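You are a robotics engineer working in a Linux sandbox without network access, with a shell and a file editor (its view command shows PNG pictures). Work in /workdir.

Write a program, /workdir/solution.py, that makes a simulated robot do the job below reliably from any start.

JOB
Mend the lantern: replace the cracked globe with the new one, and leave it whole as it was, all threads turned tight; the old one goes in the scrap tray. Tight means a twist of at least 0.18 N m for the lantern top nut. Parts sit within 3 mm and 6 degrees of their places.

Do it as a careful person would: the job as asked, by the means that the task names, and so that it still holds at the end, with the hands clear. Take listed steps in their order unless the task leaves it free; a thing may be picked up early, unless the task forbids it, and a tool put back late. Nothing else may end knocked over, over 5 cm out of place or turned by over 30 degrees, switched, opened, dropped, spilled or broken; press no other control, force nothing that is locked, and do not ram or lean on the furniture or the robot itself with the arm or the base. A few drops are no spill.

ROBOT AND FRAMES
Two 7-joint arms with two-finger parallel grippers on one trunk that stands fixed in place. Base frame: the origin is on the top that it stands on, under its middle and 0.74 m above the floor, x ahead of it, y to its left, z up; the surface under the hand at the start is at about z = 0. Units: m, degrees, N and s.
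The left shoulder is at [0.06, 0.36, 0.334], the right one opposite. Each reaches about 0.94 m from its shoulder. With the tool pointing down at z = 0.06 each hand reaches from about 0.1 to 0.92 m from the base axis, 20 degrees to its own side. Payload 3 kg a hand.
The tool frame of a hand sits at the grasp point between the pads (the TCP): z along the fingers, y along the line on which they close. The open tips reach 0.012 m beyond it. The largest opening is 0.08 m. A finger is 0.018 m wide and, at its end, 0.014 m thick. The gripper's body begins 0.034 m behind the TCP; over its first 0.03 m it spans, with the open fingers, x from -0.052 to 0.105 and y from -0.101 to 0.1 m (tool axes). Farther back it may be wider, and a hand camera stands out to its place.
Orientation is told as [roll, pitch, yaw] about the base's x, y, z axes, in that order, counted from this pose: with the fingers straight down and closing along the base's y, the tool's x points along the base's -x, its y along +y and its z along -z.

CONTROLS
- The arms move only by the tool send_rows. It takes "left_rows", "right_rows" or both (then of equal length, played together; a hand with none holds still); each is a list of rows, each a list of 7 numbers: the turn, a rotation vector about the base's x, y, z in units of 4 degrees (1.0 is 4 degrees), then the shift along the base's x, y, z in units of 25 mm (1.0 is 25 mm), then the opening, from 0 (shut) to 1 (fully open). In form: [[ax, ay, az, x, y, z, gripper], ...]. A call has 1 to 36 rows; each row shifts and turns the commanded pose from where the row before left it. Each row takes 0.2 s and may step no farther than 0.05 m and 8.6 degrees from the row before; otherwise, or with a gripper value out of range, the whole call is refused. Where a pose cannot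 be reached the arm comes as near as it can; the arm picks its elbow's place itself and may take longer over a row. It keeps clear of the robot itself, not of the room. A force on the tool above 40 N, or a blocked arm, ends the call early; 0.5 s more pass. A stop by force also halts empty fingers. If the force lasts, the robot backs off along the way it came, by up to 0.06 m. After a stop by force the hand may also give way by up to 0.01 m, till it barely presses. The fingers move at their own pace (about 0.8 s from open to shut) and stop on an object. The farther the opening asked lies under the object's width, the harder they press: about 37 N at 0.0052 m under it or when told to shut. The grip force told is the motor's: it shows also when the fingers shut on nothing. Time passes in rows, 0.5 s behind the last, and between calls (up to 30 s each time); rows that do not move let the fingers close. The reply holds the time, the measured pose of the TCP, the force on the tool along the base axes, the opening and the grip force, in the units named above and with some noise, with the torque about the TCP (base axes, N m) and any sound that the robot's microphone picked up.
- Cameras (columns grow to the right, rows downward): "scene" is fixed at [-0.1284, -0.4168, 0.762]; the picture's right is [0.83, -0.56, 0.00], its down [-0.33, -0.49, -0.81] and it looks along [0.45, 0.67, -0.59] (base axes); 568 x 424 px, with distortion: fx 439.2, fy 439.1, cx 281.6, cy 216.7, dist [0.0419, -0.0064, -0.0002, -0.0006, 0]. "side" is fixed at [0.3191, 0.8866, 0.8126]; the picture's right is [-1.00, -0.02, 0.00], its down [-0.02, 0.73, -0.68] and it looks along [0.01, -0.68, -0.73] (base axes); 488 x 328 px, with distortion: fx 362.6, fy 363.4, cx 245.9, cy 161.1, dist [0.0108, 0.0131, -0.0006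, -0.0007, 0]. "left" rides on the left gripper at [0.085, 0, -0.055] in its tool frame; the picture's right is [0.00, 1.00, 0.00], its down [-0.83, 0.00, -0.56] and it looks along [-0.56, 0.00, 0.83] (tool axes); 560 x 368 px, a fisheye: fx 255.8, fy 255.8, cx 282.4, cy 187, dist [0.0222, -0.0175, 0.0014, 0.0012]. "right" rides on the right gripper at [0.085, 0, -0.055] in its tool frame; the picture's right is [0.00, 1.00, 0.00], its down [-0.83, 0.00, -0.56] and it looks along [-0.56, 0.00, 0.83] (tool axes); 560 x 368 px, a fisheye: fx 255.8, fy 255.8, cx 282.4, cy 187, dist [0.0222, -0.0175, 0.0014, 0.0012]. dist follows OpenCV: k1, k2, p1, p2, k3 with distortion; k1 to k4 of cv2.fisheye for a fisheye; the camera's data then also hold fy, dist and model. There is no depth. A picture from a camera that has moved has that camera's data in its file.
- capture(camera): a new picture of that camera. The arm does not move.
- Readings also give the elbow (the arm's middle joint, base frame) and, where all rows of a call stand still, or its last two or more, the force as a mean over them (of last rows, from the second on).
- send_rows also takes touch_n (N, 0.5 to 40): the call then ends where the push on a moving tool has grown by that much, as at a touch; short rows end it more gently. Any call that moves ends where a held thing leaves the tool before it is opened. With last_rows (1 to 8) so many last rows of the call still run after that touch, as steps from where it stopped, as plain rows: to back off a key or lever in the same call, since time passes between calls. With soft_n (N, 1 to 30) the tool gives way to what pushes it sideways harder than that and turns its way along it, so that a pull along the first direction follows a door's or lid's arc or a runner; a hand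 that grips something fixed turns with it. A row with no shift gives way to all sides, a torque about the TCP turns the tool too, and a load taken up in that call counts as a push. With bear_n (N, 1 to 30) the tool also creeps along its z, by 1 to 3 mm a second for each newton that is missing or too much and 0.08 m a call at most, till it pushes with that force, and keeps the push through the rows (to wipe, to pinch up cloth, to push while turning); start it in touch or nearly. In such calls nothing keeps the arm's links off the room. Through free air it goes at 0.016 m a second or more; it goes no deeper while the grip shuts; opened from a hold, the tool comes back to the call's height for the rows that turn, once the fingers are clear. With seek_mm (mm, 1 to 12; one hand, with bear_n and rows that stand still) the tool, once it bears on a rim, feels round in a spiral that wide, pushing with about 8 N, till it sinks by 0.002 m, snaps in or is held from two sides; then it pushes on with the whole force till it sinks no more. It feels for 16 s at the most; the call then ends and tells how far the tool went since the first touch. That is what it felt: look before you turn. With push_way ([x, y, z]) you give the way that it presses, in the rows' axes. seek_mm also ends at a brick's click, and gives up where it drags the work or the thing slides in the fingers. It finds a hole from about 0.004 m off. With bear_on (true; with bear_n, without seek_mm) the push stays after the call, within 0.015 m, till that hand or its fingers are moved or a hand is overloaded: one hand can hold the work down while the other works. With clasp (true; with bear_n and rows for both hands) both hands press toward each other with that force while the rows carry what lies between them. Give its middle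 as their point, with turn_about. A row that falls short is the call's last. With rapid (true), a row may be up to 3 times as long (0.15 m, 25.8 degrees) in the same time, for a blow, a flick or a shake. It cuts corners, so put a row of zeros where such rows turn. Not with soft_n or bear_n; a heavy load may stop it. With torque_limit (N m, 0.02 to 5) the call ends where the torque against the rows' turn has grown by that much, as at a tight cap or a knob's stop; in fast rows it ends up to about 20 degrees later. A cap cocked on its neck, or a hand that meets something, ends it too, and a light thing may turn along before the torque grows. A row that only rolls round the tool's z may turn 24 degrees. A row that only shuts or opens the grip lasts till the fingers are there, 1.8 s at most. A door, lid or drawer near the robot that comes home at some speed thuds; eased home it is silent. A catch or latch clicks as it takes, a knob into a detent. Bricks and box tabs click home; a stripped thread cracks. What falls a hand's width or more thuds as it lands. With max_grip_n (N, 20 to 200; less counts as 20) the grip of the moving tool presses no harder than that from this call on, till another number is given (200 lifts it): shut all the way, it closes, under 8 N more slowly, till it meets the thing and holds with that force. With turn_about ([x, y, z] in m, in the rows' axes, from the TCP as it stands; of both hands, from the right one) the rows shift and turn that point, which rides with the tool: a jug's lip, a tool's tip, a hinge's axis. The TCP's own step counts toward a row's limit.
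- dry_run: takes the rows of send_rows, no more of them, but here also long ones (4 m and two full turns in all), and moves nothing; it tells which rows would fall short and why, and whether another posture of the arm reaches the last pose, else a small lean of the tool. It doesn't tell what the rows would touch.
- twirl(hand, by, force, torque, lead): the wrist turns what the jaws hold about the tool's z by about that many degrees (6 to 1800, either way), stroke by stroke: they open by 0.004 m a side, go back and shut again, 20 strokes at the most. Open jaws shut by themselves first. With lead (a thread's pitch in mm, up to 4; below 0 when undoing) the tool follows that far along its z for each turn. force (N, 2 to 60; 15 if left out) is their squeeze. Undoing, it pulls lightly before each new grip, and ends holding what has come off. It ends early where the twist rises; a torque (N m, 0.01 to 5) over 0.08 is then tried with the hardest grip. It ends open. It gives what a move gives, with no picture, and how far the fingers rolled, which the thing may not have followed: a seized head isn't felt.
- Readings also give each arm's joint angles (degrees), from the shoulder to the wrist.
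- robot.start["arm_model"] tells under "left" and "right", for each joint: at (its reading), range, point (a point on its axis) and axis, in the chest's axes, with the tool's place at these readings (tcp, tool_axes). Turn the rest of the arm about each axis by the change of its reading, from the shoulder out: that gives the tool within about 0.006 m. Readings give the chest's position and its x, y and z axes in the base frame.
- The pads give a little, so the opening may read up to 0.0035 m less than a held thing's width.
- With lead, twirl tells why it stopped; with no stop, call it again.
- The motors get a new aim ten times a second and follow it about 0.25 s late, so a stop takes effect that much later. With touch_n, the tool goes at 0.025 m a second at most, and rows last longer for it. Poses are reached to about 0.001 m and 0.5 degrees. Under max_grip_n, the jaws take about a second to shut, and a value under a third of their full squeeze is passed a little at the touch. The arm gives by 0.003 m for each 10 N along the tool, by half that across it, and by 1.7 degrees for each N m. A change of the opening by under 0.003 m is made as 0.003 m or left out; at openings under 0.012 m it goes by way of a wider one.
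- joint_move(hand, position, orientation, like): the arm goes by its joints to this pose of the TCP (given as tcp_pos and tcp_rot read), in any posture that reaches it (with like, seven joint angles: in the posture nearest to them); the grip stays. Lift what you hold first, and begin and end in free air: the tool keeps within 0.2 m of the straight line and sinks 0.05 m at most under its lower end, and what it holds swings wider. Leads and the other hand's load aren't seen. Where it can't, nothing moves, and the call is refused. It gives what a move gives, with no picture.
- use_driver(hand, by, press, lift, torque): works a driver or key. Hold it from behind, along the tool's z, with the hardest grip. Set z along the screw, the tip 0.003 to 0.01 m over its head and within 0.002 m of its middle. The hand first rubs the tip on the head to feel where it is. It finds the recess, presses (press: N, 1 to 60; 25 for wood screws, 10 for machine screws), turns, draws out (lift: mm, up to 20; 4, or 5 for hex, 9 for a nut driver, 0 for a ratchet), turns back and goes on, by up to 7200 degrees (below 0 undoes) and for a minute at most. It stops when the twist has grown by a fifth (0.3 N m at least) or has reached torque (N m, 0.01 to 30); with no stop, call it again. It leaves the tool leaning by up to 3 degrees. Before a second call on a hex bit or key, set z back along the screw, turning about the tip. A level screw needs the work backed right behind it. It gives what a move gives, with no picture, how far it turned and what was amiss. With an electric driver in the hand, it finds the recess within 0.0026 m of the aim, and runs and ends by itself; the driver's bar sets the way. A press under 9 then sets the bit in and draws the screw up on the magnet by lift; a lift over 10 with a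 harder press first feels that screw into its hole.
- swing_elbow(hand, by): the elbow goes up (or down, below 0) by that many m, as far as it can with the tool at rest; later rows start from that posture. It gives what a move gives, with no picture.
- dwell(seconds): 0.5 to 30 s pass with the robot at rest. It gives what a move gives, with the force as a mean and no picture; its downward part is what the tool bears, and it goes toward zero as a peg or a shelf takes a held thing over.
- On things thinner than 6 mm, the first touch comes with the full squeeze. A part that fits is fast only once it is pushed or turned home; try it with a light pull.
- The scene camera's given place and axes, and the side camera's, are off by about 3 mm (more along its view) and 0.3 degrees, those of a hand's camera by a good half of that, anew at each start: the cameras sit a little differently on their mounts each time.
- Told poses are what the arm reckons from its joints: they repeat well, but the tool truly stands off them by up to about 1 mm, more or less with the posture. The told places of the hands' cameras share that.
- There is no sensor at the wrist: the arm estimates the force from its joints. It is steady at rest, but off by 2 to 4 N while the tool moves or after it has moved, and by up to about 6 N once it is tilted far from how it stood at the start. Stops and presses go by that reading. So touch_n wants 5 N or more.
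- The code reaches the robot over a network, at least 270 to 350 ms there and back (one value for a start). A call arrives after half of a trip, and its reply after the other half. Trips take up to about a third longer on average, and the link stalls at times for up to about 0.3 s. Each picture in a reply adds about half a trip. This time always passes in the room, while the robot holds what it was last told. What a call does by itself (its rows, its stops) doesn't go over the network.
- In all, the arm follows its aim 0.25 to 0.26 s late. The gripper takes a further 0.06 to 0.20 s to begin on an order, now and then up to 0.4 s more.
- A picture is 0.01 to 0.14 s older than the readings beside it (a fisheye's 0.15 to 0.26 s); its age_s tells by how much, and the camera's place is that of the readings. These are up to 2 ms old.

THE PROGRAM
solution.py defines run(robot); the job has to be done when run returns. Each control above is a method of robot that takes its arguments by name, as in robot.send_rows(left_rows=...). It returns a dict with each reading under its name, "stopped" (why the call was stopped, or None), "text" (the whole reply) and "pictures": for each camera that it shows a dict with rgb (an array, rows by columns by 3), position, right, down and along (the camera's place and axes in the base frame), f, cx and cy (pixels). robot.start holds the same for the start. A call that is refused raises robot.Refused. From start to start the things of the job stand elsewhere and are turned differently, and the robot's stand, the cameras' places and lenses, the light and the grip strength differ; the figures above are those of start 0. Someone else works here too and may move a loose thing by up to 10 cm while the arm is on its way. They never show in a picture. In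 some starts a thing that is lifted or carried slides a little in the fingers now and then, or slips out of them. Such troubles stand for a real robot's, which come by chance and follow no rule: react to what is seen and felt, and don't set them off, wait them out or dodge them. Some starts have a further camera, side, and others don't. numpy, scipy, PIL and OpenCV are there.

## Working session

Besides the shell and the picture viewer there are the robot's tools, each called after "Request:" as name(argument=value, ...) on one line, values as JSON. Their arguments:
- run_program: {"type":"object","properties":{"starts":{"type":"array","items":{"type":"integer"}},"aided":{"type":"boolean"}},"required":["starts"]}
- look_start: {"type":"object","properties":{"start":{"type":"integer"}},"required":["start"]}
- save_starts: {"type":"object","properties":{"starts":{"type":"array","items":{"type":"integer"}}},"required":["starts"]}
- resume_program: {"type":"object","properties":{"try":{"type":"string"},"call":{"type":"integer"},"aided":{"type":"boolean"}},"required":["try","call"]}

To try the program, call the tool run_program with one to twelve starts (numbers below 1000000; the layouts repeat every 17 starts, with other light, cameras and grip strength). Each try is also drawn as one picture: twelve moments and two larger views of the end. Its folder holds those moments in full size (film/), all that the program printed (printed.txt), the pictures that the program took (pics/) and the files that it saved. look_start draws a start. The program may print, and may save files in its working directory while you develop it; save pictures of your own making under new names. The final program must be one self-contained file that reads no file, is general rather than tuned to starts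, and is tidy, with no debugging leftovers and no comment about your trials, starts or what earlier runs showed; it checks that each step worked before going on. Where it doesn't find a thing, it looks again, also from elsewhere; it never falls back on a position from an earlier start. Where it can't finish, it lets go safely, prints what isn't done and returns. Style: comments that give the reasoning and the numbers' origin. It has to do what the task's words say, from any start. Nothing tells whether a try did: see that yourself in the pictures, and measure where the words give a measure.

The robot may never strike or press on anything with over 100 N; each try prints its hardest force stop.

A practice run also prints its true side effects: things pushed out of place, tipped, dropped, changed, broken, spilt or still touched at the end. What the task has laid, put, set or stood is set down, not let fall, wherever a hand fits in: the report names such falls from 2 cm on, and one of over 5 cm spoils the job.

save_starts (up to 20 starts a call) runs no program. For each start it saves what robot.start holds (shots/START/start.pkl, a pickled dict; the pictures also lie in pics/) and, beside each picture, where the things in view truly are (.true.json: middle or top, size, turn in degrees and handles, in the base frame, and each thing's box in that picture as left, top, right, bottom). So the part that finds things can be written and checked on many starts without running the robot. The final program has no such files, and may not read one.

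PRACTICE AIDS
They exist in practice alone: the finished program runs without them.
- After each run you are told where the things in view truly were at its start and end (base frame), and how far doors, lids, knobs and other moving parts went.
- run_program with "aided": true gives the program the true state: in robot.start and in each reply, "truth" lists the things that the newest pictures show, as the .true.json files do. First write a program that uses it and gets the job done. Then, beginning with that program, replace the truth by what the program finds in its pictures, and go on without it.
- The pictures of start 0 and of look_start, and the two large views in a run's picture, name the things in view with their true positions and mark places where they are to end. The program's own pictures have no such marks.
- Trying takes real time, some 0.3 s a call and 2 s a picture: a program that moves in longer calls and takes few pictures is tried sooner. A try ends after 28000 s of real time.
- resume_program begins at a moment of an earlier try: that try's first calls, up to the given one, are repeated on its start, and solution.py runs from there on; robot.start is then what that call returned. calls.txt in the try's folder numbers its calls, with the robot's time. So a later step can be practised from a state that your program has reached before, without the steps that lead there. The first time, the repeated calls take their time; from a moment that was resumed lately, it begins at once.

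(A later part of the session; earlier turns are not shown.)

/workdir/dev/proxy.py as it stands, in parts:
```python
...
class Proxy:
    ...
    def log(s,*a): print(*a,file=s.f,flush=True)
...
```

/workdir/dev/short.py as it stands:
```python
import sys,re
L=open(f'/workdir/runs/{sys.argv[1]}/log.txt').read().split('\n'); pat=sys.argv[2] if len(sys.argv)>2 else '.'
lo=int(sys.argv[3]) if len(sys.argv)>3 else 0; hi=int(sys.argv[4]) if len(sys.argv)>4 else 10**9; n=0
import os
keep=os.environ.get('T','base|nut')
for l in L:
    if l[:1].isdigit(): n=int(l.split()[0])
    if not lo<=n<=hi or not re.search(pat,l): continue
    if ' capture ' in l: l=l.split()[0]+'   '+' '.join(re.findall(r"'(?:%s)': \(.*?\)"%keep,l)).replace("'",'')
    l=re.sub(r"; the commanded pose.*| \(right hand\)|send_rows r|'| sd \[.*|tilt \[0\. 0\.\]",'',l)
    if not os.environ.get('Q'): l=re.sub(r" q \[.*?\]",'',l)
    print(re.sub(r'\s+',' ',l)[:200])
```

Request:
run_program(starts=[52,54,55,56,57,58,59,60,61,62,46,64], aided=true)

```text
start 52: the program ran to its end; ended at 1038 s after 698 calls; force stops 0; side effects: none; picture: runs/028_start52/film.png
truly, at the start (base frame, m): gas lantern base middle [0.278, 0.078, 0.099], turned -42.0 degrees; new globe middle [0.123, 0.197, 0.035], turned -84.0 degrees; lantern hood middle [0.278, 0.078, 0.174], turned -42.0 degrees; lantern top nut middle [0.278, 0.078, 0.193], turned -42.0 degrees; cracked globe middle [0.278, 0.078, 0.112], turned -42.0 degrees; scrap tray top [0.27, -0.16, 0.004], turned -90.0 degrees; leaflet middle [0.607, 0.33, 0.133], turned -87.0 degrees; scrap tray middle [0.27, -0.16, 0.015], turned -90.0 degrees
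truly, at the end (base frame, m): gas lantern base middle [0.279, 0.079, 0.099], turned -41.0 degrees; new globe middle [0.278, 0.079, 0.112], turned -106.0 degrees; vent ring middle [0.486, 0.19, 0.011], turned 98.0 degrees; lantern hood middle [0.519, -0.141, 0.013], turned -64.0 degrees; lantern top nut middle [0.46, -0.021, 0.007], turned -58.0 degrees; cracked globe middle [0.27, -0.164, 0.039], turned -61.0 degrees; scrap tray top [0.27, -0.16, 0.004], turned -90.0 degrees; leaflet middle [0.608, 0.331, 0.133], turned -87.0 degrees
Trying again: the ring slipped out of the fingers.
Trying again: the ring is not where it was.
Trying again: the hand was stopped: the force on the tool changed by as much as was asked.
Trying again: the ring is not where it was.
Trying again: the ring is not where it was.
Trying again: the right hand finds no clear way to [0.48 0.19 0.02].
Trying again: the left hand finds no clear way to [0.48 0.19 0.02].
Trying again: the right hand finds no clear way to [0.48 0.19 0.02].
Trying again: the left hand finds no clear way to [0.48 0.19 0.02].
Trying again: the right hand finds no clear way to [0.48 0.19 0.02].
Trying again: the left hand finds no clear way to [0.48 0.19 0.02].
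Not done, as neither arm finds a way: the ring is not on the lantern; the hood is not on the lantern; the nut is not on the lantern; the nut is not tight.

start 54: the program ran to its end; ended at 1098 s after 709 calls; force stops 0; side effects: none; picture: runs/028_start54/film.png
truly, at the start (base frame, m): gas lantern base middle [0.378, 0.156, 0.099], turned -60.0 degrees; new globe middle [0.213, 0.275, 0.035], turned -71.0 degrees; lantern hood middle [0.378, 0.156, 0.174], turned -60.0 degrees; lantern top nut middle [0.378, 0.156, 0.193], turned -60.0 degrees; cracked globe middle [0.378, 0.156, 0.112], turned -60.0 degrees; scrap tray top [0.27, -0.06, 0.004], turned -90.0 degrees; leaflet middle [0.595, 0.45, 0.133], turned -95.0 degrees
truly, at the end (base frame, m): gas lantern base middle [0.386, 0.163, 0.099], turned -63.0 degrees; new globe middle [0.387, 0.163, 0.112], turned 68.0 degrees; lantern hood middle [0.387, 0.163, 0.174], turned -63.0 degrees; lantern top nut middle [0.386, 0.163, 0.193], turned -59.0 degrees; cracked globe middle [0.27, -0.061, 0.039], turned -59.0 degrees; scrap tray top [0.27, -0.06, 0.004], turned -90.0 degrees; scrap tray middle [0.27, -0.06, 0.015], turned -90.0 degrees; leaflet middle [0.595, 0.45, 0.133], turned -95.0 degrees
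The nut is tight: it stood a twist of 0.40 and then of 0.55 N m.
Done: the lantern is whole with the new globe, and the old globe is in the tray.

start 55: the program ran to its end; ended at 1218 s after 783 calls; force stops 0; side effects: none; picture: runs/028_start55/film.png
truly, at the start (base frame, m): gas lantern base middle [0.275, 0.11, 0.099], turned -62.0 degrees; new globe middle [0.218, 0.18, 0.035], turned -88.0 degrees; lantern hood middle [0.275, 0.11, 0.174], turned -62.0 degrees; lantern top nut middle [0.275, 0.11, 0.193], turned -62.0 degrees; cracked globe middle [0.275, 0.11, 0.112], turned -62.0 degrees; scrap tray top [0.27, -0.16, 0.004], turned -90.0 degrees; leaflet middle [0.562, 0.245, 0.133], turned -77.0 degrees
truly, at the end (base frame, m): gas lantern base middle [0.277, 0.142, 0.099], turned -68.0 degrees; new globe middle [0.277, 0.142, 0.112], turned -36.0 degrees; lantern hood middle [0.277, 0.142, 0.174], turned -51.0 degrees; lantern top nut middle [0.277, 0.142, 0.193], turned -69.0 degrees; cracked globe middle [0.271, -0.162, 0.039], turned -61.0 degrees; scrap tray top [0.27, -0.16, 0.004], turned -90.0 degrees; leaflet middle [0.562, 0.245, 0.133], turned -77.0 degrees; scrap tray middle [0.27, -0.16, 0.015], turned -90.0 degrees
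The nut is tight: it stood a twist of 0.38 and then of 0.76 N m.
Done: the lantern is whole with the new globe, and the old globe is in the tray.

start 56: the program ran to its end; ended at 1991 s after 1283 calls; force stops 0; side effects: none; picture: runs/028_start56/film.png
truly, at the start (base frame, m): gas lantern base middle [0.548, 0.17, 0.099], turned 25.0 degrees; new globe middle [0.406, 0.009, 0.035], turned 64.0 degrees; vent ring middle [0.548, 0.17, 0.152], turned 25.0 degrees; lantern hood middle [0.548, 0.17, 0.174], turned 25.0 degrees; lantern top nut middle [0.548, 0.17, 0.193], turned 25.0 degrees; cracked globe middle [0.548, 0.17, 0.112], turned 25.0 degrees; scrap tray top [0.38, 0.31, 0.004], turned 90.0 degrees
truly, at the end (base frame, m): gas lantern base middle [0.546, 0.169, 0.099], turned 22.0 degrees; new globe middle [0.546, 0.17, 0.112], turned 84.0 degrees; vent ring middle [0.546, 0.17, 0.151], turned 137.0 degrees; lantern hood middle [0.547, 0.169, 0.174], turned 29.0 degrees; lantern top nut middle [0.546, 0.169, 0.193], turned 51.0 degrees; cracked globe middle [0.378, 0.298, 0.039], turned -64.0 degrees; scrap tray top [0.38, 0.31, 0.004], turned 90.0 degrees; scrap tray middle [0.38, 0.31, 0.015], turned 90.0 degrees
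Trying again: the right hand finds no clear way to [0.38 0.3  0.06].
Trying again: the left hand finds no clear way to [ 0.58 -0.29  0.06].
Trying again: the right hand finds no clear way to [0.38 0.3  0.06].
Trying again: the left hand finds no clear way to [ 0.65 -0.19  0.06].
Trying again: the right hand finds no clear way to [0.38 0.3  0.06].
The nut is tight: it stood a twist of 0.40 and then of 0.35 N m.
Done: the lantern is whole with the new globe, and the old globe is in the tray.

start 57: the program ran to its end; ended at 1258 s after 848 calls; force stops 0; side effects: none; picture: runs/028_start57/film.png
truly, at the start (base frame, m): gas lantern base middle [0.197, 0.097, 0.099], turned -111.0 degrees; new globe middle [0.283, 0.17, 0.035], turned -72.0 degrees; lantern hood middle [0.197, 0.097, 0.174], turned -111.0 degrees; lantern top nut middle [0.197, 0.097, 0.193], turned -111.0 degrees; cracked globe middle [0.197, 0.097, 0.112], turned -111.0 degrees; scrap tray top [0.32, -0.11, 0.004], turned -90.0 degrees; leaflet middle [0.61, 0.366, 0.133], turned -100.0 degrees; scrap tray middle [0.32, -0.11, 0.015], turned -90.0 degrees
truly, at the end (base frame, m): gas lantern base middle [0.196, 0.099, 0.099], turned -111.0 degrees; new globe middle [0.196, 0.099, 0.112], turned -82.0 degrees; lantern hood middle [0.196, 0.1, 0.174], turned -108.0 degrees; lantern top nut middle [0.196, 0.099, 0.193], turned 110.0 degrees; cracked globe middle [0.318, -0.111, 0.039], turned -139.0 degrees; scrap tray top [0.32, -0.11, 0.004], turned -90.0 degrees; scrap tray middle [0.32, -0.11, 0.015], turned -90.0 degrees
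The nut is tight: it stood a twist of 0.20 and then of 0.30 N m.
Done: the lantern is whole with the new globe, and the old globe is in the tray.

start 58: the program ran to its end; ended at 1147 s after 746 calls; force stops 0; side effects: none; picture: runs/028_start58/film.png
truly, at the start (base frame, m): gas lantern base middle [0.3, 0.071, 0.099], turned -43.0 degrees; new globe middle [0.272, 0.202, 0.035], turned -60.0 degrees; lantern hood middle [0.3, 0.071, 0.174], turned -43.0 degrees; lantern top nut middle [0.3, 0.071, 0.193], turned -43.0 degrees; cracked globe middle [0.3, 0.071, 0.112], turned -43.0 degrees; scrap tray top [0.27, -0.16, 0.004], turned -90.0 degrees; leaflet middle [0.529, 0.247, 0.133], turned -89.0 degrees
truly, at the end (base frame, m): gas lantern base middle [0.31, 0.087, 0.099], turned -43.0 degrees; new globe middle [0.31, 0.086, 0.112], turned -76.0 degrees; lantern hood middle [0.31, 0.086, 0.174], turned -59.0 degrees; lantern top nut middle [0.31, 0.087, 0.193], turned -132.0 degrees; cracked globe middle [0.268, -0.16, 0.039], turned -93.0 degrees; scrap tray top [0.27, -0.16, 0.004], turned -90.0 degrees; leaflet middle [0.529, 0.247, 0.133], turned -89.0 degrees; scrap tray middle [0.27, -0.16, 0.015], turned -90.0 degrees
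Trying again: the new globe is not where it was.
Trying again: the hood slipped out of the fingers.
The nut is tight: it stood a twist of 0.37 and then of 0.39 N m.
Done: the lantern is whole with the new globe, and the old globe is in the tray.

start 59: the program ran to its end; ended at 3744 s after 3127 calls; force stops 1, the hardest at 43 N; side effects: none; picture: runs/028_start59/film.png
truly, at the start (base frame, m): gas lantern base middle [0.269, 0.07, 0.099], turned -158.0 degrees; new globe middle [0.436, 0.154, 0.035], turned -110.0 degrees; lantern hood middle [0.269, 0.07, 0.174], turned -158.0 degrees; lantern top nut middle [0.269, 0.07, 0.193], turned -158.0 degrees; cracked globe middle [0.269, 0.07, 0.112], turned -158.0 degrees; scrap tray top [0.32, -0.21, 0.004], turned -90.0 degrees; leaflet middle [0.63, 0.301, 0.133], turned -101.0 degrees
truly, at the end (base frame, m): gas lantern base middle [0.288, 0.08, 0.099], turned -137.0 degrees; new globe middle [0.328, 0.221, 0.035], turned -104.0 degrees; vent ring middle [0.369, -0.039, 0.011], turned -62.0 degrees; lantern hood middle [0.549, -0.099, 0.013], turned -167.0 degrees; lantern top nut middle [0.448, -0.019, 0.007], turned 70.0 degrees; cracked globe middle [0.321, -0.21, 0.039], turned -168.0 degrees; scrap tray top [0.32, -0.21, 0.004], turned -90.0 degrees; leaflet middle [0.63, 0.301, 0.133], turned -101.0 degrees; scrap tray middle [0.32, -0.21, 0.015], turned -90.0 degrees
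Trying again: the hand was stopped: the force on the tool passed its limit at 43 N (the readings are from after the stop).
Not done, as too much went wrong: the new globe is not on the lantern; the ring is not on the lantern; the hood is not on the lantern; the nut is not on the lantern; the nut is not tight.

start 60: the program ran to its end; ended at 1240 s after 796 calls; force stops 0; side effects: none; picture: runs/028_start60/film.png
truly, at the start (base frame, m): gas lantern base middle [0.273, 0.08, 0.099], turned -138.0 degrees; new globe middle [0.383, 0.065, 0.035], turned -108.0 degrees; lantern hood middle [0.273, 0.08, 0.174], turned -138.0 degrees; lantern top nut middle [0.273, 0.08, 0.193], turned -138.0 degrees; cracked globe middle [0.273, 0.08, 0.112], turned -138.0 degrees; scrap tray top [0.255, -0.147, 0.004], turned 62.0 degrees; leaflet middle [0.62, 0.202, 0.133], turned -104.0 degrees
truly, at the end (base frame, m): gas lantern base middle [0.282, 0.099, 0.099], turned 111.0 degrees; new globe middle [0.281, 0.099, 0.112], turned -32.0 degrees; lantern hood middle [0.281, 0.099, 0.174], turned 110.0 degrees; lantern top nut middle [0.282, 0.099, 0.193], turned -131.0 degrees; cracked globe middle [0.256, -0.149, 0.039], turned 90.0 degrees; scrap tray top [0.255, -0.147, 0.004], turned 62.0 degrees; scrap tray middle [0.255, -0.147, 0.015], turned 62.0 degrees; leaflet middle [0.62, 0.202, 0.133], turned -104.0 degrees
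Trying again: the hood is not where it was.
The nut is tight: it stood a twist of 0.47 and then of 0.45 N m.
Done: the lantern is whole with the new globe, and the old globe is in the tray.

start 61: the program ran to its end; ended at 2520 s after 1778 calls; force stops 0; side effects: none; picture: runs/028_start61/film.png
truly, at the start (base frame, m): gas lantern base middle [0.31, 0.141, 0.099], turned -71.0 degrees; new globe middle [0.245, 0.342, 0.035], turned -81.0 degrees; lantern hood middle [0.31, 0.141, 0.174], turned -71.0 degrees; lantern top nut middle [0.31, 0.141, 0.193], turned -71.0 degrees; cracked globe middle [0.31, 0.141, 0.112], turned -71.0 degrees; scrap tray top [0.27, -0.06, 0.004], turned -90.0 degrees
truly, at the end (base frame, m): gas lantern base middle [0.309, 0.143, 0.099], turned -69.0 degrees; new globe middle [0.309, 0.143, 0.112], turned -161.0 degrees; vent ring middle [0.31, 0.143, 0.152], turned -95.0 degrees; lantern hood middle [0.431, 0.042, 0.013], turned 151.0 degrees; lantern top nut middle [0.509, -0.036, 0.007], turned -64.0 degrees; cracked globe middle [0.274, -0.064, 0.039], turned -137.0 degrees; scrap tray top [0.27, -0.06, 0.004], turned -90.0 degrees; scrap tray middle [0.27, -0.06, 0.015], turned -90.0 degrees; leaflet middle [0.611, 0.326, 0.133], turned -90.0 degrees
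Trying again: the right hand finds no clear way to [0.24 0.34 0.06].
Not done, as too much went wrong: the hood is not on the lantern; the nut is not on the lantern; the nut is not tight.

start 62: the program ran to its end; ended at 1236 s after 796 calls; force stops 0; side effects: none; picture: runs/028_start62/film.png
truly, at the start (base frame, m): gas lantern base middle [0.376, 0.183, 0.099], turned -49.0 degrees; new globe middle [0.415, 0.283, 0.035], turned -75.0 degrees; lantern hood middle [0.376, 0.183, 0.174], turned -49.0 degrees; lantern top nut middle [0.376, 0.183, 0.193], turned -49.0 degrees; cracked globe middle [0.376, 0.183, 0.112], turned -49.0 degrees; scrap tray top [0.32, -0.06, 0.004], turned -90.0 degrees; scrap tray middle [0.32, -0.06, 0.015], turned -90.0 degrees; leaflet middle [0.623, 0.268, 0.133], turned -85.0 degrees
truly, at the end (base frame, m): gas lantern base middle [0.379, 0.183, 0.099], turned -52.0 degrees; new globe middle [0.381, 0.183, 0.112], turned -95.0 degrees; lantern hood middle [0.38, 0.183, 0.174], turned -48.0 degrees; lantern top nut middle [0.379, 0.183, 0.193], turned -61.0 degrees; cracked globe middle [0.32, -0.064, 0.039], turned -60.0 degrees; scrap tray top [0.32, -0.06, 0.004], turned -90.0 degrees; leaflet middle [0.623, 0.268, 0.133], turned -85.0 degrees; scrap tray middle [0.32, -0.06, 0.015], turned -90.0 degrees
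Trying again: the ring is not where it was.
The nut is tight: it stood a twist of 0.36 and then of 0.37 N m.
Done: the lantern is whole with the new globe, and the old globe is in the tray.

start 46: the program ran to its end; ended at 1563 s after 1043 calls; force stops 0; side effects: none; picture: runs/028_start46/film.png
truly, at the start (base frame, m): gas lantern base middle [0.194, 0.135, 0.099], turned -149.0 degrees; new globe middle [0.486, 0.175, 0.028], turned -11.0 degrees; vent ring middle [0.194, 0.135, 0.152], turned -150.0 degrees; lantern hood middle [0.194, 0.135, 0.175], turned -149.0 degrees; lantern top nut middle [0.194, 0.135, 0.193], turned -149.0 degrees; cracked globe middle [0.194, 0.135, 0.112], turned -150.0 degrees; scrap tray top [0.27, -0.16, 0.004], turned -90.0 degrees; leaflet middle [0.605, 0.242, 0.133], turned -81.0 degrees
truly, at the end (base frame, m): gas lantern base middle [0.198, 0.135, 0.099], turned -151.0 degrees; new globe middle [0.198, 0.135, 0.112], turned -38.0 degrees; vent ring middle [0.198, 0.135, 0.151], turned 23.0 degrees; lantern hood middle [0.198, 0.136, 0.174], turned -164.0 degrees; lantern top nut middle [0.198, 0.135, 0.193], turned 166.0 degrees; cracked globe middle [0.272, -0.159, 0.039], turned -164.0 degrees; scrap tray top [0.27, -0.16, 0.004], turned -90.0 degrees; scrap tray middle [0.27, -0.16, 0.015], turned -90.0 degrees
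Trying again: the new globe is not where it was.
Trying again: the new globe is not where it was.
Trying again: the new globe slipped out of the fingers.
Trying again: the new globe is not where it was.
The nut is tight: it stood a twist of 0.54 and then of 0.38 N m.
Done: the lantern is whole with the new globe, and the old globe is in the tray.

start 64: the program ran to its end; ended at 1145 s after 715 calls; force stops 1, the hardest at 40 N; side effects: none; picture: runs/028_start64/film.png
truly, at the start (base frame, m): gas lantern base middle [0.202, 0.092, 0.099], turned -93.0 degrees; new globe middle [0.295, 0.15, 0.035], turned -65.0 degrees; vent ring middle [0.202, 0.092, 0.152], turned -93.0 degrees; lantern hood middle [0.202, 0.092, 0.174], turned -93.0 degrees; lantern top nut middle [0.202, 0.092, 0.193], turned -93.0 degrees; cracked globe middle [0.202, 0.092, 0.112], turned -93.0 degrees; scrap tray top [0.352, -0.135, 0.004], turned 110.0 degrees; leaflet middle [0.981, -0.1, 0.133], turned 90.0 degrees; leaflet middle [0.561, 0.239, 0.133], turned -70.0 degrees
truly, at the end (base frame, m): gas lantern base middle [0.214, 0.096, 0.099], turned -90.0 degrees; new globe middle [0.214, 0.096, 0.112], turned -62.0 degrees; vent ring middle [0.214, 0.096, 0.151], turned -93.0 degrees; lantern hood middle [0.214, 0.096, 0.174], turned -96.0 degrees; lantern top nut middle [0.214, 0.096, 0.193], turned -106.0 degrees; cracked globe middle [0.352, -0.133, 0.039], turned -122.0 degrees; scrap tray top [0.352, -0.135, 0.004], turned 110.0 degrees; scrap tray middle [0.352, -0.135, 0.015], turned 110.0 degrees; leaflet middle [0.561, 0.239, 0.133], turned -70.0 degrees
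Trying again: the hand was stopped: the force on the tool passed its limit at 40 N (the readings are from after the stop).
The nut is tight: it stood a twist of 0.32 and then of 0.51 N m.
Done: the lantern is whole with the new globe, and the old globe is in the tray.
```

```bash
cd /workdir; cat > dev/steps.py <<'E'
import sys,re
L=open(f'/workdir/runs/{sys.argv[1]}/log.txt').read().split('\n'); n=0; lo=int(sys.argv[2]) if len(sys.argv)>2 else 0; hi=int(sys.argv[3]) if len(sys.argv)>3 else 10**9
out=[]
for l in L:
    if l[:1].isdigit(): n=int(l.split()[0])
    if l.startswith('STEP') and lo<=n<=hi:
        m=re.match(r"STEP (\S+) (\w+) held (.*?) stack (\[.*?\]) trouble (.*?) \{",l)
        out.append('%d %s%s%s%s'%(n,m[1],'' if m[2]=='right' else '(L)','' if m[3]=='None' else ':'+m[3],'' if m[5]=='None' else ' <'+m[5][:60]+'>'))
print(' | '.join(out))
E
python3 dev/steps.py 028_start52; echo; python3 dev/steps.py 028_start59 0 900; echo; python3 dev/steps.py 028_start61 0 900; echo; python3 dev/steps.py 028_start56
```

```text
0 survey(L) | 24 calibrate | 60 find_new_globe | 60 take_nut_off | 257 put_aside:nut | 268 pick | 279 put_aside:hood | 290 pick | 301 put_aside:ring | 312 pick | 325 scrap:old globe | 336 pick | 348 seat:new globe | 361 pick | 372 seat:ring | 376 back_off <Unfinished('the ring slipped out of the fingers')> | 379 search | 394 pick | 400 back_off <Unfinished('the ring is not where it was')> | 403 search | 418 pick | 426 back_off <Unfinished('the hand was stopped: the force on the tool chan> | 429 pick | 434 back_off <Unfinished('the ring is not where it was')> | 437 search | 452 pick | 458 back_off <Unfinished('the ring is not where it was')> | 461 search | 476 pick | 487 seat:new globe | 498 pick | 519 back_off <NoWay('the right hand finds no clear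 way to [0.48 0.19 0.02]> | 519 change_arms | 527 calibrate(L) | 571 pick(L) | 589 back_off(L) <NoWay('the left hand finds no clear way to [0.48 0.19 0.02]'> | 589 change_arms(L) | 598 pick | 618 back_off <NoWay('the right hand finds no clear way to [0.48 0.19 0.02]> | 618 change_arms | 627 pick(L) | 643 back_off(L) <NoWay('the left hand finds no clear way to [0.48 0.19 0.02]'> | 643 change_arms(L) | 651 pick | 671 back_off <NoWay('the right hand finds no clear way to [0.48 0.19 0.02]> | 671 change_arms | 679 pick(L) | 698 back_off(L) <NoWay('the left hand finds no clear way to [0.48 0.19 0.02]'> | 698 change_arms(L)

0 survey(L) | 26 calibrate | 65 find_new_globe | 65 take_nut_off | 118 back_off <Unfinished('the hand was stopped: the force on the tool pass> | 121 take_nut_off | 296 put_aside:nut | 307 pick | 318 put_aside:hood | 330 pick | 342 put_aside:ring | 354 pick | 368 scrap:old globe | 381 pick | 416 put_aside:new globe | 430 pick | 486 put_aside:new globe | 497 pick | 556 put_aside:new globe | 568 pick | 628 put_aside:new globe | 639 pick | 695 put_aside:new globe | 708 pick | 766 put_aside:new globe | 778 pick | 839 put_aside:new globe | 852 pick

0 survey(L) | 26 calibrate | 62 find_new_globe | 62 take_nut_off | 264 put_aside:nut | 276 pick | 288 put_aside:hood | 301 pick | 313 put_aside:ring | 324 pick | 337 scrap:old globe | 349 pick | 388 back_off <NoWay('the right hand finds no clear way to [0.24 0.34 0.06]> | 388 change_arms | 397 calibrate(L) | 447 pick(L) | 459 seat(L):new globe | 472 pick(L) | 483 seat(L):ring | 495 pick(L) | 524 put_aside(L):hood | 532 pick(L) | 558 put_aside(L):hood | 568 pick(L) | 594 put_aside(L):hood | 605 pick(L) | 631 put_aside(L):hood | 642 pick(L) | 668 put_aside(L):hood | 678 pick(L) | 704 put_aside(L):hood | 714 pick(L) | 740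 put_aside(L):hood | 750 pick(L) | 776 put_aside(L):hood | 786 pick(L) | 812 put_aside(L):hood | 822 pick(L) | 848 put_aside(L):hood | 858 pick(L) | 884 put_aside(L):hood | 894 pick(L)

0 survey(L) | 25 calibrate | 59 find_new_globe | 59 take_nut_off | 255 put_aside:nut | 266 pick | 277 put_aside:hood | 288 pick | 299 put_aside:ring | 310 pick | 321 scrap:old globe | 321 back_off:old globe <NoWay('the right hand finds no clear way to [0.38 0.3  0.06]> | 322 put_aside:old globe | 333 change_arms | 339 calibrate(L) | 375 pick(L) | 375 back_off(L) <NoWay('the left hand finds no clear way to [ 0.58 -0.29  0.0> | 378 change_arms(L) | 384 pick | 395 scrap:old globe | 395 back_off:old globe <NoWay('the right hand finds no clear way to [0.38 0.3  0.06]> | 396 put_aside:old globe | 408 change_arms | 414 pick(L) | 448 back_off(L) <NoWay('the left hand finds no clear way to [ 0.65 -0.19  0.0> | 448 change_arms(L) | 457 pick | 468 scrap:old globe | 468 back_off:old globe <NoWay('the right hand finds no clear way to [0.38 0.3  0.06]> | 469 put_aside:old globe | 482 change_arms | 488 pick(L) | 507 scrap(L):old globe | 522 pick(L) | 534 seat(L):new globe | 546 pick(L) | 557 seat(L):ring | 569 pick(L) | 580 seat(L):hood | 595 pick(L) | 606 seat(L):nut | 617 tighten(L) | 1270 inspect(L) | 1283 None(L)
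```

```bash
cd /workdir; T='ring|new' python3 dev/short.py 028_start52 . 368 520 | grep -v "dry\|swing" | cut -c1-190 | head -150
```

```text
368 t583.5 1 [0.4368, 0.0761, 0.0753] [-0.1, -0.2, 48.7] F [-0.2, 0.7, -0.9] Mz 0.07 w 0.0699 0.0 
369 t586.5 11 {touch_n: 8} [0.4371, 0.0764, 0.0256] [-0.1, -0.2, 48.7] F [0.5, -1.7, -1.1] Mz 0.18 w 0.0699 0.1 
370 t588.4 1 {max_grip_n: 200} [0.4371, 0.0763, 0.0257] [-0.1, -0.2, 48.7] F [0.4, -1.7, -1.1] Mz 0.19 w 0.042 37.7 
371 new: (279, 79, 112, -105, 0) ring: (439, 78, 11, 35, 0)
 fit [RING] dof 3 share 0.98 136 at [438.44 76.98 0.29] d [ 0.92 0.27 -0.36] tilt [-0.08 0.07]
372 t590.7 5 [0.4371, 0.0755, 0.0555] [-0.1, -0.2, 48.7] F [-0.4, -0.9, -2.4] Mz -0.04 w 0.042 38.2 
STEP seat right held ring stack [new globe] trouble None {base: [278.4, 77.4, 0.3], tray: [270.0, -165.0, 0.0], nut: [460.0, -22.1, 0.5], hood: [518.2, -142.3, 0.1], old globe: [269.8, -164.
374 t593.2 6 [0.4366, 0.0757, 0.2446] [-0.1, -0.2, 48.7] F [0.3, -0.3, -1.9] Mz 0.07 w 0.042 37.9 
376 t595.1 5 [0.2932, 0.0762, 0.2447] [-0.3, -0.4, 62.1] F [2.0, -1.0, -0.8] Mz 0.17 w 0.0 29.5 heard: thud | stopped in row 5: the held thing left the tool
STEP back_off right held None stack [new globe] trouble Unfinished(the ring slipped out of the fingers) {base: [278.4, 77.4, 0.3], tray: [270.0, -165.0, 0.0], nut: [460.0, -22.1, 0.5], hood:
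377 t596.1 1 [0.2932, 0.0762, 0.2447] [-0.2, -0.4, 62.1] F [2.1, -0.8, -1.3] Mz 0.13 w 0.0 29.8 
378 t597.4 1 [0.2932, 0.0762, 0.2446] [-0.2, -0.4, 62.1] F [2.0, -0.7, -1.3] Mz 0.12 w 0.016 0.0 
379 t598.9 4 [0.2931, 0.0759, 0.275] [-0.2, -0.4, 62.1] F [0.1, -0.9, -2.2] Mz 0.16 w 0.016 0.1 
STEP search right held None stack [new globe] trouble None {base: [278.4, 77.4, 0.3], tray: [270.0, -165.0, 0.0], nut: [460.0, -22.1, 0.5], hood: [518.2, -142.3, 0.1], old globe: [269.8, -16
381 t600.3 1 [0.2935, 0.0759, 0.3051] [-0.2, -0.4, 62.2] F [-0.6, -2.0, -3.1] Mz 0.04 w 0.016 0.0 
383 t602.6 6 [0.2948, 0.078, 0.3047] [-0.1, 0.1, 107.0] F [-0.1, -1.6, -2.8] Mz 0.05 w 0.016 0.1 
384 new: (278, 79, 112, -106, 0) ring: (486, 190, 11, 98, 0)
387 t607.5 14 [0.2945, 0.0779, 0.3051] [-0.1, 0.2, -143.3] F [-0.1, -0.5, -4.0] Mz 0.01 w 0.016 0.1 
388 new: (278, 79, 112, -106, 0) ring: (486, 190, 11, 98, 0)
391 t613.0 18 [0.2944, 0.0773, 0.3049] [0.0, 0.1, 75.2] F [0.4, -0.4, -0.4] Mz 0.03 w 0.016 0.0 
393 t616.1 10 [0.2945, 0.0771, 0.3057] [-0.2, 0.0, -3.5] F [1.4, -3.1, -1.3] Mz 0.03 w 0.016 0.0 
394 new: (278, 79, 112, -106, 0) ring: (486, 190, 11, 98, 0)
 fit [RING] dof 3 share 0.67 138 at [485.9 188.19 -0.25] d [16.51 0.98 -0.25] 
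 fit [RING] dof 3 share 0.43 139 at [485.25 176.3 0.01] d [0.85 9.1 0.01] 
 fit [RING] dof 3 share 0.67 138 at [485.97 188.21 -0.3 ] d [-8.42 -4. -0.3 ] 
 fit [RING] dof 3 share 0.00 0 at [294.4 97.21 0. ] d [0. 0. 0.] 
 fit [RING] dof 3 share 0.58 370 at [277.63 77.45 134.92] d [-0.78 0.05 -6.43] 
STEP pick right held None stack [new globe, ring] trouble None {base: [278.4, 77.4, 0.3], tray: [270.0, -165.0, 0.0], nut: [460.0, -22.1, 0.5], hood: [518.2, -142.3, 0.1], old globe: [269.8,
397 t619.1 1 [0.2778, 0.0778, 0.3051] [0.2, -0.1, 3.5] F [0.2, -2.4, -1.3] Mz 0.11 w 0.0703 0.0 
399 t620.8 3 [0.2769, 0.0778, 0.2309] [0.2, -0.1, 3.5] F [-1.4, -0.2, 0.2] Mz 0.06 w 0.0703 0.2 
400 new: (278, 79, 112, -106, 0) ring: (486, 190, 11, 98, 0)
 fit [BASE, RING] dof 3 share 0.72 444 at [278.53 77.15 0.06] d [ 0.13 -0.25 0.06] 
 fit [RING] dof 3 share 0.45 148 at [277.79 77.16 133.92] d [ 0.03 -0.04 -0.72] 
 fit [RING] dof 3 share 0.54 140 at [282.76 77.67 127.81] d [ 0. 0.48 -6.83] 
 fit [RING] dof 3 share 0.26 149 at [277.8 80.81 134.01] d [ 0.04 -1.38 -0.63] 
 fit [RING] dof 3 share 0.47 159 at [272.59 77.43 137.64] d [-0.17 0.23 3. ] 
 fit [RING] dof 3 share 0.23 150 at [277.6 73.87 135.12] d [-0.16 1.67 0.49] 
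STEP back_off right held None stack [new globe, ring] trouble Unfinished(the ring is not where it was) {base: [278.5, 77.1, 0.1], tray: [270.0, -165.0, 0.0], nut: [460.0, -22.1, 0.5], hood: 
401 t622.5 1 [0.2779, 0.0776, 0.2314] [0.2, -0.1, 3.5] F [-1.8, 0.3, -0.6] Mz -0.01 w 0.0703 0.2 
402 t623.7 1 [0.2778, 0.0777, 0.2314] [0.2, -0.1, 3.5] F [-1.9, 0.3, -0.5] Mz 0.0 w 0.08 0.0 
403 t625.3 4 [0.2778, 0.0777, 0.261] [0.2, -0.1, 3.5] F [-0.3, -1.7, -2.0] Mz -0.01 w 0.08 0.0 
STEP search right held None stack [new globe, ring] trouble None {base: [278.5, 77.1, 0.1], tray: [270.0, -165.0, 0.0], nut: [460.0, -22.1, 0.5], hood: [518.2, -142.3, 0.1], old globe: [269.
405 t626.9 2 [0.2773, 0.0773, 0.3051] [0.2, -0.1, 3.5] F [-0.7, -2.1, -2.5] Mz 0.12 w 0.08 0.1 
407 t630.8 14 [0.2773, 0.0777, 0.3054] [-0.1, -0.1, 108.7] F [-0.2, -1.3, -0.4] Mz 0.03 w 0.08 0.0 
408 new: (278, 79, 112, -106, 0) ring: (486, 190, 11, 98, 0)
411 t635.5 14 [0.278, 0.0777, 0.305] [0.0, 0.0, -141.4] F [0.4, -1.0, -3.1] Mz 0.13 w 0.08 0.0 
412 new: (278, 79, 112, -106, 0) ring: (486, 190, 11, 98, 0)
415 t641.1 18 [0.2777, 0.0775, 0.3046] [-0.2, 0.0, 76.8] F [-0.2, -0.4, -1.7] Mz -0.06 w 0.08 0.1 
417 t644.2 10 [0.2777, 0.0775, 0.3051] [-0.3, -0.1, -1.6] F [-1.6, -1.6, 0.2] Mz 0.06 w 0.08 0.1 
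418 new: (278, 79, 112, -106, 0) ring: (486, 190, 11, 98, 0)
 fit [RING] dof 3 share 0.34 137 at [476.21 188.06 0.04] d [13.46 0.87 0.04] 
 fit [RING] dof 3 share 0.00 0 at [300.25 97.19 0. ] d [0. 0. 0.] 
 fit [RING] dof 3 share 0.31 137 at [482.81 175.1 0.01] d [5.06 7.9 0.01] 
 fit [RING] dof 3 share 0.00 0 at [306.96 64.12 -0. ] d [-0.8 -0.57 -0. ] 
 fit [RING] dof 3 share 0.54 375 at [278.05 77.44 135.12] d [-0.48 0.29 -5.95] 
STEP pick right held None stack [new globe, ring] trouble None {base: [278.5, 77.1, 0.1], tray: [270.0, -165.0, 0.0], nut: [460.0, -22.1, 0.5], hood: [518.2, -142.3, 0.1], old globe: [269.8,
421 t647.2 4 [0.2777, 0.0775, 0.3057] [0.1, -0.1, -26.8] F [-0.2, -0.4, -3.9] Mz 0.18 w 0.0699 0.0 
423 t648.9 3 [0.2777, 0.0779, 0.2314] [0.1, -0.1, -26.6] F [0.2, 0.2, -4.3] Mz 0.03 w 0.0699 0.0 
424 new: (278, 79, 112, -106, 0) ring: (486, 190, 11, 98, 0)
 fit [BASE, RING] dof 3 share 0.72 442 at [278.46 76.9 0.13] d [-0.07 -0.25 0.13] 
 fit [RING] dof 3 share 0.43 150 at [278.16 77.37 133.63] d [ 0.17 0.18 -1.55] 
 fit [RING] dof 3 share 0.62 140 at [282.65 76.29 128.65] d [-0.34 -0.9 -6.53] 
 fit [RING] dof 3 share 0.45 154 at [277.83 81.46 134.41] d [-0.16 -0.73 -0.77] 
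 fit [RING] dof 3 share 0.47 158 at [273.43 78.29 136.34] d [0.44 1.1 1.16] 
 fit [RING] dof 3 share 0.23 144 at [278.84 73.99 131.53] d [ 0.85 1.8 -3.65] 
425 t650.5 1 [0.2827, 0.0766, 0.2306] [0.1, 0.0, -26.6] F [-1.0, -0.1, -1.6] Mz 0.12 w 0.0699 0.0 
426 t654.5 16 {touch_n: 8} [0.2835, 0.0768, 0.1629] [0.1, 0.0, -26.6] F [-1.2, 0.1, -1.5] Mz 0.19 w 0.0699 0.1 stopped in row 16: the force on the tool changed by as much as was asked
STEP back_off right held None stack [new globe, ring] trouble Unfinished(the hand was stopped: the force on the tool changed by as much as was asked) {base: [278.5, 76.9, 0.1], tray: [270.0,
427 t655.5 1 [0.2834, 0.0768, 0.1629] [0.1, -0.1, -26.6] F [-1.4, 0.2, -2.1] Mz 0.19 w 0.0699 0.0 
428 t656.7 1 [0.283, 0.0768, 0.1629] [0.1, -0.1, -26.6] F [-1.1, -1.6, -1.4] Mz 0.17 w 0.08 0.1 
429 t658.9 7 [0.2825, 0.0763, 0.231] [0.2, -0.1, -26.6] F [-1.3, -1.0, -2.3] Mz 0.06 w 0.08 0.0 
STEP pick right held None stack [new globe, ring] trouble None {base: [278.5, 76.9, 0.1], tray: [270.0, -165.0, 0.0], nut: [460.0, -22.1, 0.5], hood: [518.2, -142.3, 0.1], old globe: [269.8,
432 t662.0 8 [0.282, 0.0762, 0.2307] [-0.2, 0.1, 32.9] F [-1.1, 0.8, 1.0] Mz 0.27 w 0.0699 0.0 
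434 new: (278, 79, 112, -106, 0) ring: (486, 190, 11, 98, 0)
 fit [BASE, RING] dof 3 share 0.73 449 at [278.5 77.03 0.33] d [0.03 0.13 0.33] 
 fit [RING] dof 3 share 0.32 142 at [281.68 77.82 130.63] d [-1.01 1.4 1.78] 
 fit [RING] dof 3 share 0.10 137 at [286.94 77.73 123.51] d [-0.74 1.31 -5.34] 
 fit [RING] dof 3 share 0.54 138 at [282.69 81.14 125.3 ] d [ 0.01 -0.28 -3.55] 
 fit [RING] dof 3 share 0.45 150 at [277.43 76.86 132.52] d [-0.25 0.43 3.67] 
 fit [RING] dof 3 share 0.31 154 at [282.31 71.87 125.6 ] d [-0.38 0.45 -3.25] 
STEP back_off right held None stack [new globe, ring] trouble Unfinished(the ring is not where it was) {base: [278.5, 77.0, 0.3], tray: [270.0, -165.0, 0.0], nut: [460.0, -22.1, 0.5], hood: 
435 t664.0 1 [0.2821, 0.0752, 0.2306] [-0.2, 0.1, 32.9] F [-0.6, 1.1, 0.8] Mz 0.16 w 0.0699 0.0 
436 t665.1 1 [0.2821, 0.0752, 0.2306] [-0.2, 0.1, 32.9] F [-0.6, 1.2, 0.9] Mz 0.15 w 0.08 0.0 
437 t666.7 4 [0.2816, 0.0758, 0.2603] [-0.2, 0.1, 32.9] F [0.0, 2.1, -2.3] Mz -0.06 w 0.08 0.0 
STEP search right held None stack [new globe, ring] trouble None {base: [278.5, 77.0, 0.3], tray: [270.0, -165.0, 0.0], nut: [460.0, -22.1, 0.5], hood: [518.2, -142.3, 0.1], old globe: [269.
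439 t668.2 2 [0.2817, 0.0751, 0.305] [-0.3, 0.1, 32.9] F [-1.6, -2.0, -3.2] Mz 0.13 w 0.08 0.0 
441 t671.4 10 [0.2817, 0.0754, 0.3045] [-0.1, 0.3, 108.3] F [-0.9, 0.2, -1.0] Mz 0.09 w 0.08 0.0 
442 new: (278, 79, 112, -106, 0) ring: (486, 190, 11, 98, 0)
445 t676.2 14 [0.2819, 0.0757, 0.3048] [-0.1, 0.3, -142.1] F [-0.8, -0.1, -2.7] Mz 0.12 w 0.08 0.0 
446 new: (278, 79, 112, -106, 0) ring: (486, 190, 11, 98, 0)
449 t681.8 18 [0.2821, 0.0752, 0.3049] [-0.1, 0.2, 76.0] F [1.0, 0.5, -0.8] Mz 0.13 w 0.08 0.2 
451 t685.0 10 [0.2823, 0.0761, 0.3052] [-0.2, 0.0, -2.4] F [0.1, 0.1, -2.0] Mz -0.05 w 0.08 0.3 
452 new: (278, 79, 112, -106, 0) ring: (486, 190, 11, 98, 0)
 fit [RING] dof 3 share 0.42 137 at [481.3 186.92 0.13] d [16.12 2.99 0.13] 
 fit [RING] dof 3 share 0.00 0 at [300.18 96.43 0. ] d [0. 0. 0.] 
 fit [RING] dof 3 share 0.32 137 at [469.14 206.16 0.03] d [ 3.96 -2.76 0.03] 
 fit [RING] dof 3 share 0.00 0 at [305.18 63.93 0. ] d [0. 0. 0.] 
 fit [RING] dof 3 share 0.51 372 at [278.19 77.3 135.06] d [-0.31 0.27 -6.27] 
STEP pick right held None stack [new globe, ring] trouble None {base: [278.5, 77.0, 0.3], tray: [270.0, -165.0, 0.0], nut: [460.0, -22.1, 0.5], hood: [518.2, -142.3, 0.1], old globe: [269.8,
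455 t689.5 12 [0.2781, 0.0765, 0.3048] [0.0, 0.2, 93.7] F [0.9, 0.3, -3.5] Mz -0.05 w 0.0699 0.2 
457 t691.3 3 [0.2774, 0.0777, 0.2314] [0.0, 0.2, 93.4] F [-1.0, 0.2, -0.1] Mz 0.08 w 0.0699 0.1 
458 new: (278, 79, 112, -106, 0) ring: (486, 190, 11, 98, 0)
 fit [BASE, RING] dof 3 share 0.71 446 at [278.48 77.06 0.36] d [-0.02 0.03 0.36] 
 fit [RING] dof 3 share 0.44 151 at [278.12 77.41 134.27] d [-0.05 0.08 -0.82] 
 fit [RING] dof 3 share 0.37 149 at [281.97 77.44 132.76] d [-1.2 0.11 -2.34] 
 fit [RING] dof 3 share 0.53 137 at [277.75 82.49 127.85] d [-0.42 0.15 -7.25] 
 fit [RING] dof 3 share 0.31 150 at [274.56 77.41 135.61] d [1.39 0.07 0.51] 
 fit [RING] dof 3 share 0.44 158 at [278.41 72.14 138.25] d [ 0.24 -0.2 3.15] 
STEP back_off right held None stack [new globe, ring] trouble Unfinished(the ring is not where it was) {base: [278.5, 77.1, 0.4], tray: [270.0, -165.0, 0.0], nut: [460.0, -22.1, 0.5], hood: 
459 t693.0 1 [0.2772, 0.0776, 0.2316] [0.0, 0.2, 93.4] F [-0.9, 0.1, 0.0] Mz 0.08 w 0.0699 0.0 
460 t694.2 1 [0.2772, 0.0776, 0.2316] [0.0, 0.2, 93.4] F [-1.0, 0.2, 0.0] Mz 0.08 w 0.08 0.1 
461 t695.6 3 [0.277, 0.0774, 0.2611] [0.0, 0.1, 93.5] F [-0.6, -0.1, -2.0] Mz 0.02 w 0.08 0.1 
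STEP search right held None stack [new globe, ring] trouble None {base: [278.5, 77.1, 0.4], tray: [270.0, -165.0, 0.0], nut: [460.0, -22.1, 0.5], hood: [518.2, -142.3, 0.1], old globe: [269.
463 t697.1 2 [0.2779, 0.077, 0.3052] [0.0, 0.1, 93.4] F [-0.6, 0.6, -3.1] Mz -0.04 w 0.08 0.2 
465 t698.6 2 [0.2775, 0.0774, 0.3047] [-0.1, -0.3, 108.6] F [-1.2, -1.2, -1.0] Mz 0.18 w 0.08 0.0 
466 new: (278, 79, 112, -106, 0) ring: (486, 190, 11, 98, 0)
469 t703.3 14 [0.2782, 0.0772, 0.305] [0.1, -0.1, -141.4] F [0.8, 0.5, -0.6] Mz 0.03 w 0.08 0.0 
470 new: (278, 79, 112, -106, 0) ring: (486, 190, 11, 98, 0)
473 t708.9 18 [0.2781, 0.0773, 0.3052] [0.1, -0.2, 76.8] F [0.1, -0.4, -1.0] Mz 0.15 w 0.08 0.1 
475 t712.0 10 [0.2781, 0.077, 0.3056] [0.0, 0.1, -1.8] F [0.4, -0.3, -3.4] Mz -0.02 w 0.08 0.1 
476 new: (278, 79, 112, -106, 0) ring: (486, 190, 11, 98, 0)
 fit [RING] dof 3 share 0.66 137 at [482.76 189.45 0.14] d [19.59 2.12 0.14] 
 fit [RING] dof 3 share 0.00 0 at [300.67 92.33 0. ] d [0. 0. 0.] 
 fit [RING] dof 3 share 0.36 138 at [485.01 177.63 -0.03] d [ 6.84 10.29 -0.03] 
 fit [RING] dof 3 share 0.00 0 at [305.67 64.83 0. ] d [0. 0. 0.] 
 fit [RING] dof 3 share 0.54 371 at [278.04 77.56 134.69] d [-0.44 0.5 -6.68] 
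STEP pick right held None stack [new globe] trouble None {base: [278.5, 77.1, 0.4], tray: [270.0, -165.0, 0.0], nut: [460.0, -22.1, 0.5], hood: [518.2, -142.3, 0.1], old globe: [269.8, -164.
479 t715.7 7 [0.2783, 0.0773, 0.3054] [0.0, 44.9, 3.6] F [-1.8, -1.9, -1.7] Mz -0.17 w 0.08 0.0 
481 t717.4 3 [0.2777, 0.0777, 0.2305] [0.0, 45.0, 3.6] F [-1.7, 0.5, 0.7] Mz 0.1 w 0.08 0.0 
482 new: (278, 79, 112, -106, 0)
 fit [BASE] dof 3 share 0.86 388 at [278.72 77.25 0.5 ] d [0.24 0.19 0.5 ] 
483 t719.0 1 [0.2778, 0.0777, 0.2309] [0.0, 44.9, 3.6] F [-1.3, 0.4, 0.8] Mz 0.07 w 0.08 0.0 
484 t723.8 20 {touch_n: 8} [0.2783, 0.0779, 0.1346] [0.0, 44.9, 3.6] F [-1.4, -1.4, 0.2] Mz 0.1 w 0.08 0.1 
485 t726.0 1 {max_grip_n: 20} [0.2784, 0.0778, 0.1347] [0.0, 44.9, 3.6] F [-1.3, -1.4, 0.3] Mz 0.11 w 0.0559 18.9 
486 new: (278, 78, 112, -106, 0)
 fit [NEW_GLOBE] dof 3 share 0.80 83 at [278.31 76.13 78.07] d [-0.38 -1.68 0.57] tilt [ 0. -0.]
487 t732.1 24 [0.278, 0.0771, 0.276] [0.0, 44.9, 3.6] F [-3.1, -1.3, -0.5] Mz -0.11 w 0.0559 19.2 
STEP seat right held new globe stack [] trouble None {base: [278.7, 77.3, 0.5], tray: [270.0, -165.0, 0.0], nut: [460.0, -22.1, 0.5], hood: [518.2, -142.3, 0.1], old globe: [269.8, -164.8, 4
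490 t733.9 1 [0.2785, 0.0787, 0.2767] [0.0, 44.9, 3.1] F [-1.6, -1.8, -1.3] Mz 0.13 w 0.0559 19.4 
492 new: (279, 79, 254, -106, 0)
 fit [NEW_GLOBE] dof 3 share 0.87 82 at [278.78 77.39 219.97] d [ 0.39 0.36 -0.1 ] tilt [-0. 0.]
 fit [BASE] dof 3 share 0.81 340 at [278.45 77.16 -0.12] d [-0.27 -0.09 -0.12] 
493 t735.7 1 [0.2786, 0.0786, 0.2767] [0.0, 44.9, 3.1] F [-1.5, -1.7, -1.2] Mz 0.13 w 0.0559 18.9 
494 t743.8 36 {touch_n: 6} [0.2782, 0.079, 0.2044] [0.0, 44.9, 3.1] F [-2.4, -0.3, -1.5] Mz 0.16 w 0.0557 19.2 
495 t752.0 36 {touch_n: 6} [0.2778, 0.0788, 0.1344] [0.0, 44.9, 3.1] F [-2.4, 0.2, 1.3] Mz 0.21 w 0.0557 18.9 stopped in row 36: the force on the tool changed by as much as was asked
LOWER new globe 0.8 in_hand [-40.19 -1.32 40.03]
496 t753.4 1 [0.2778, 0.0788, 0.1344] [0.0, 44.9, 3.1] F [-2.5, 0.2, 1.1] Mz 0.2 w 0.0796 0.1 
497 t756.2 10 [0.2783, 0.0783, 0.2318] [0.0, 44.8, 3.1] F [-1.0, -0.9, -1.7] Mz -0.02 w 0.0796 0.0 
498 new: (278, 79, 112, -106, 0)
 fit [BASE] dof 3 share 0.85 388 at [278.44 77.27 0.34] d [-0. 0.11 0.34] 
```

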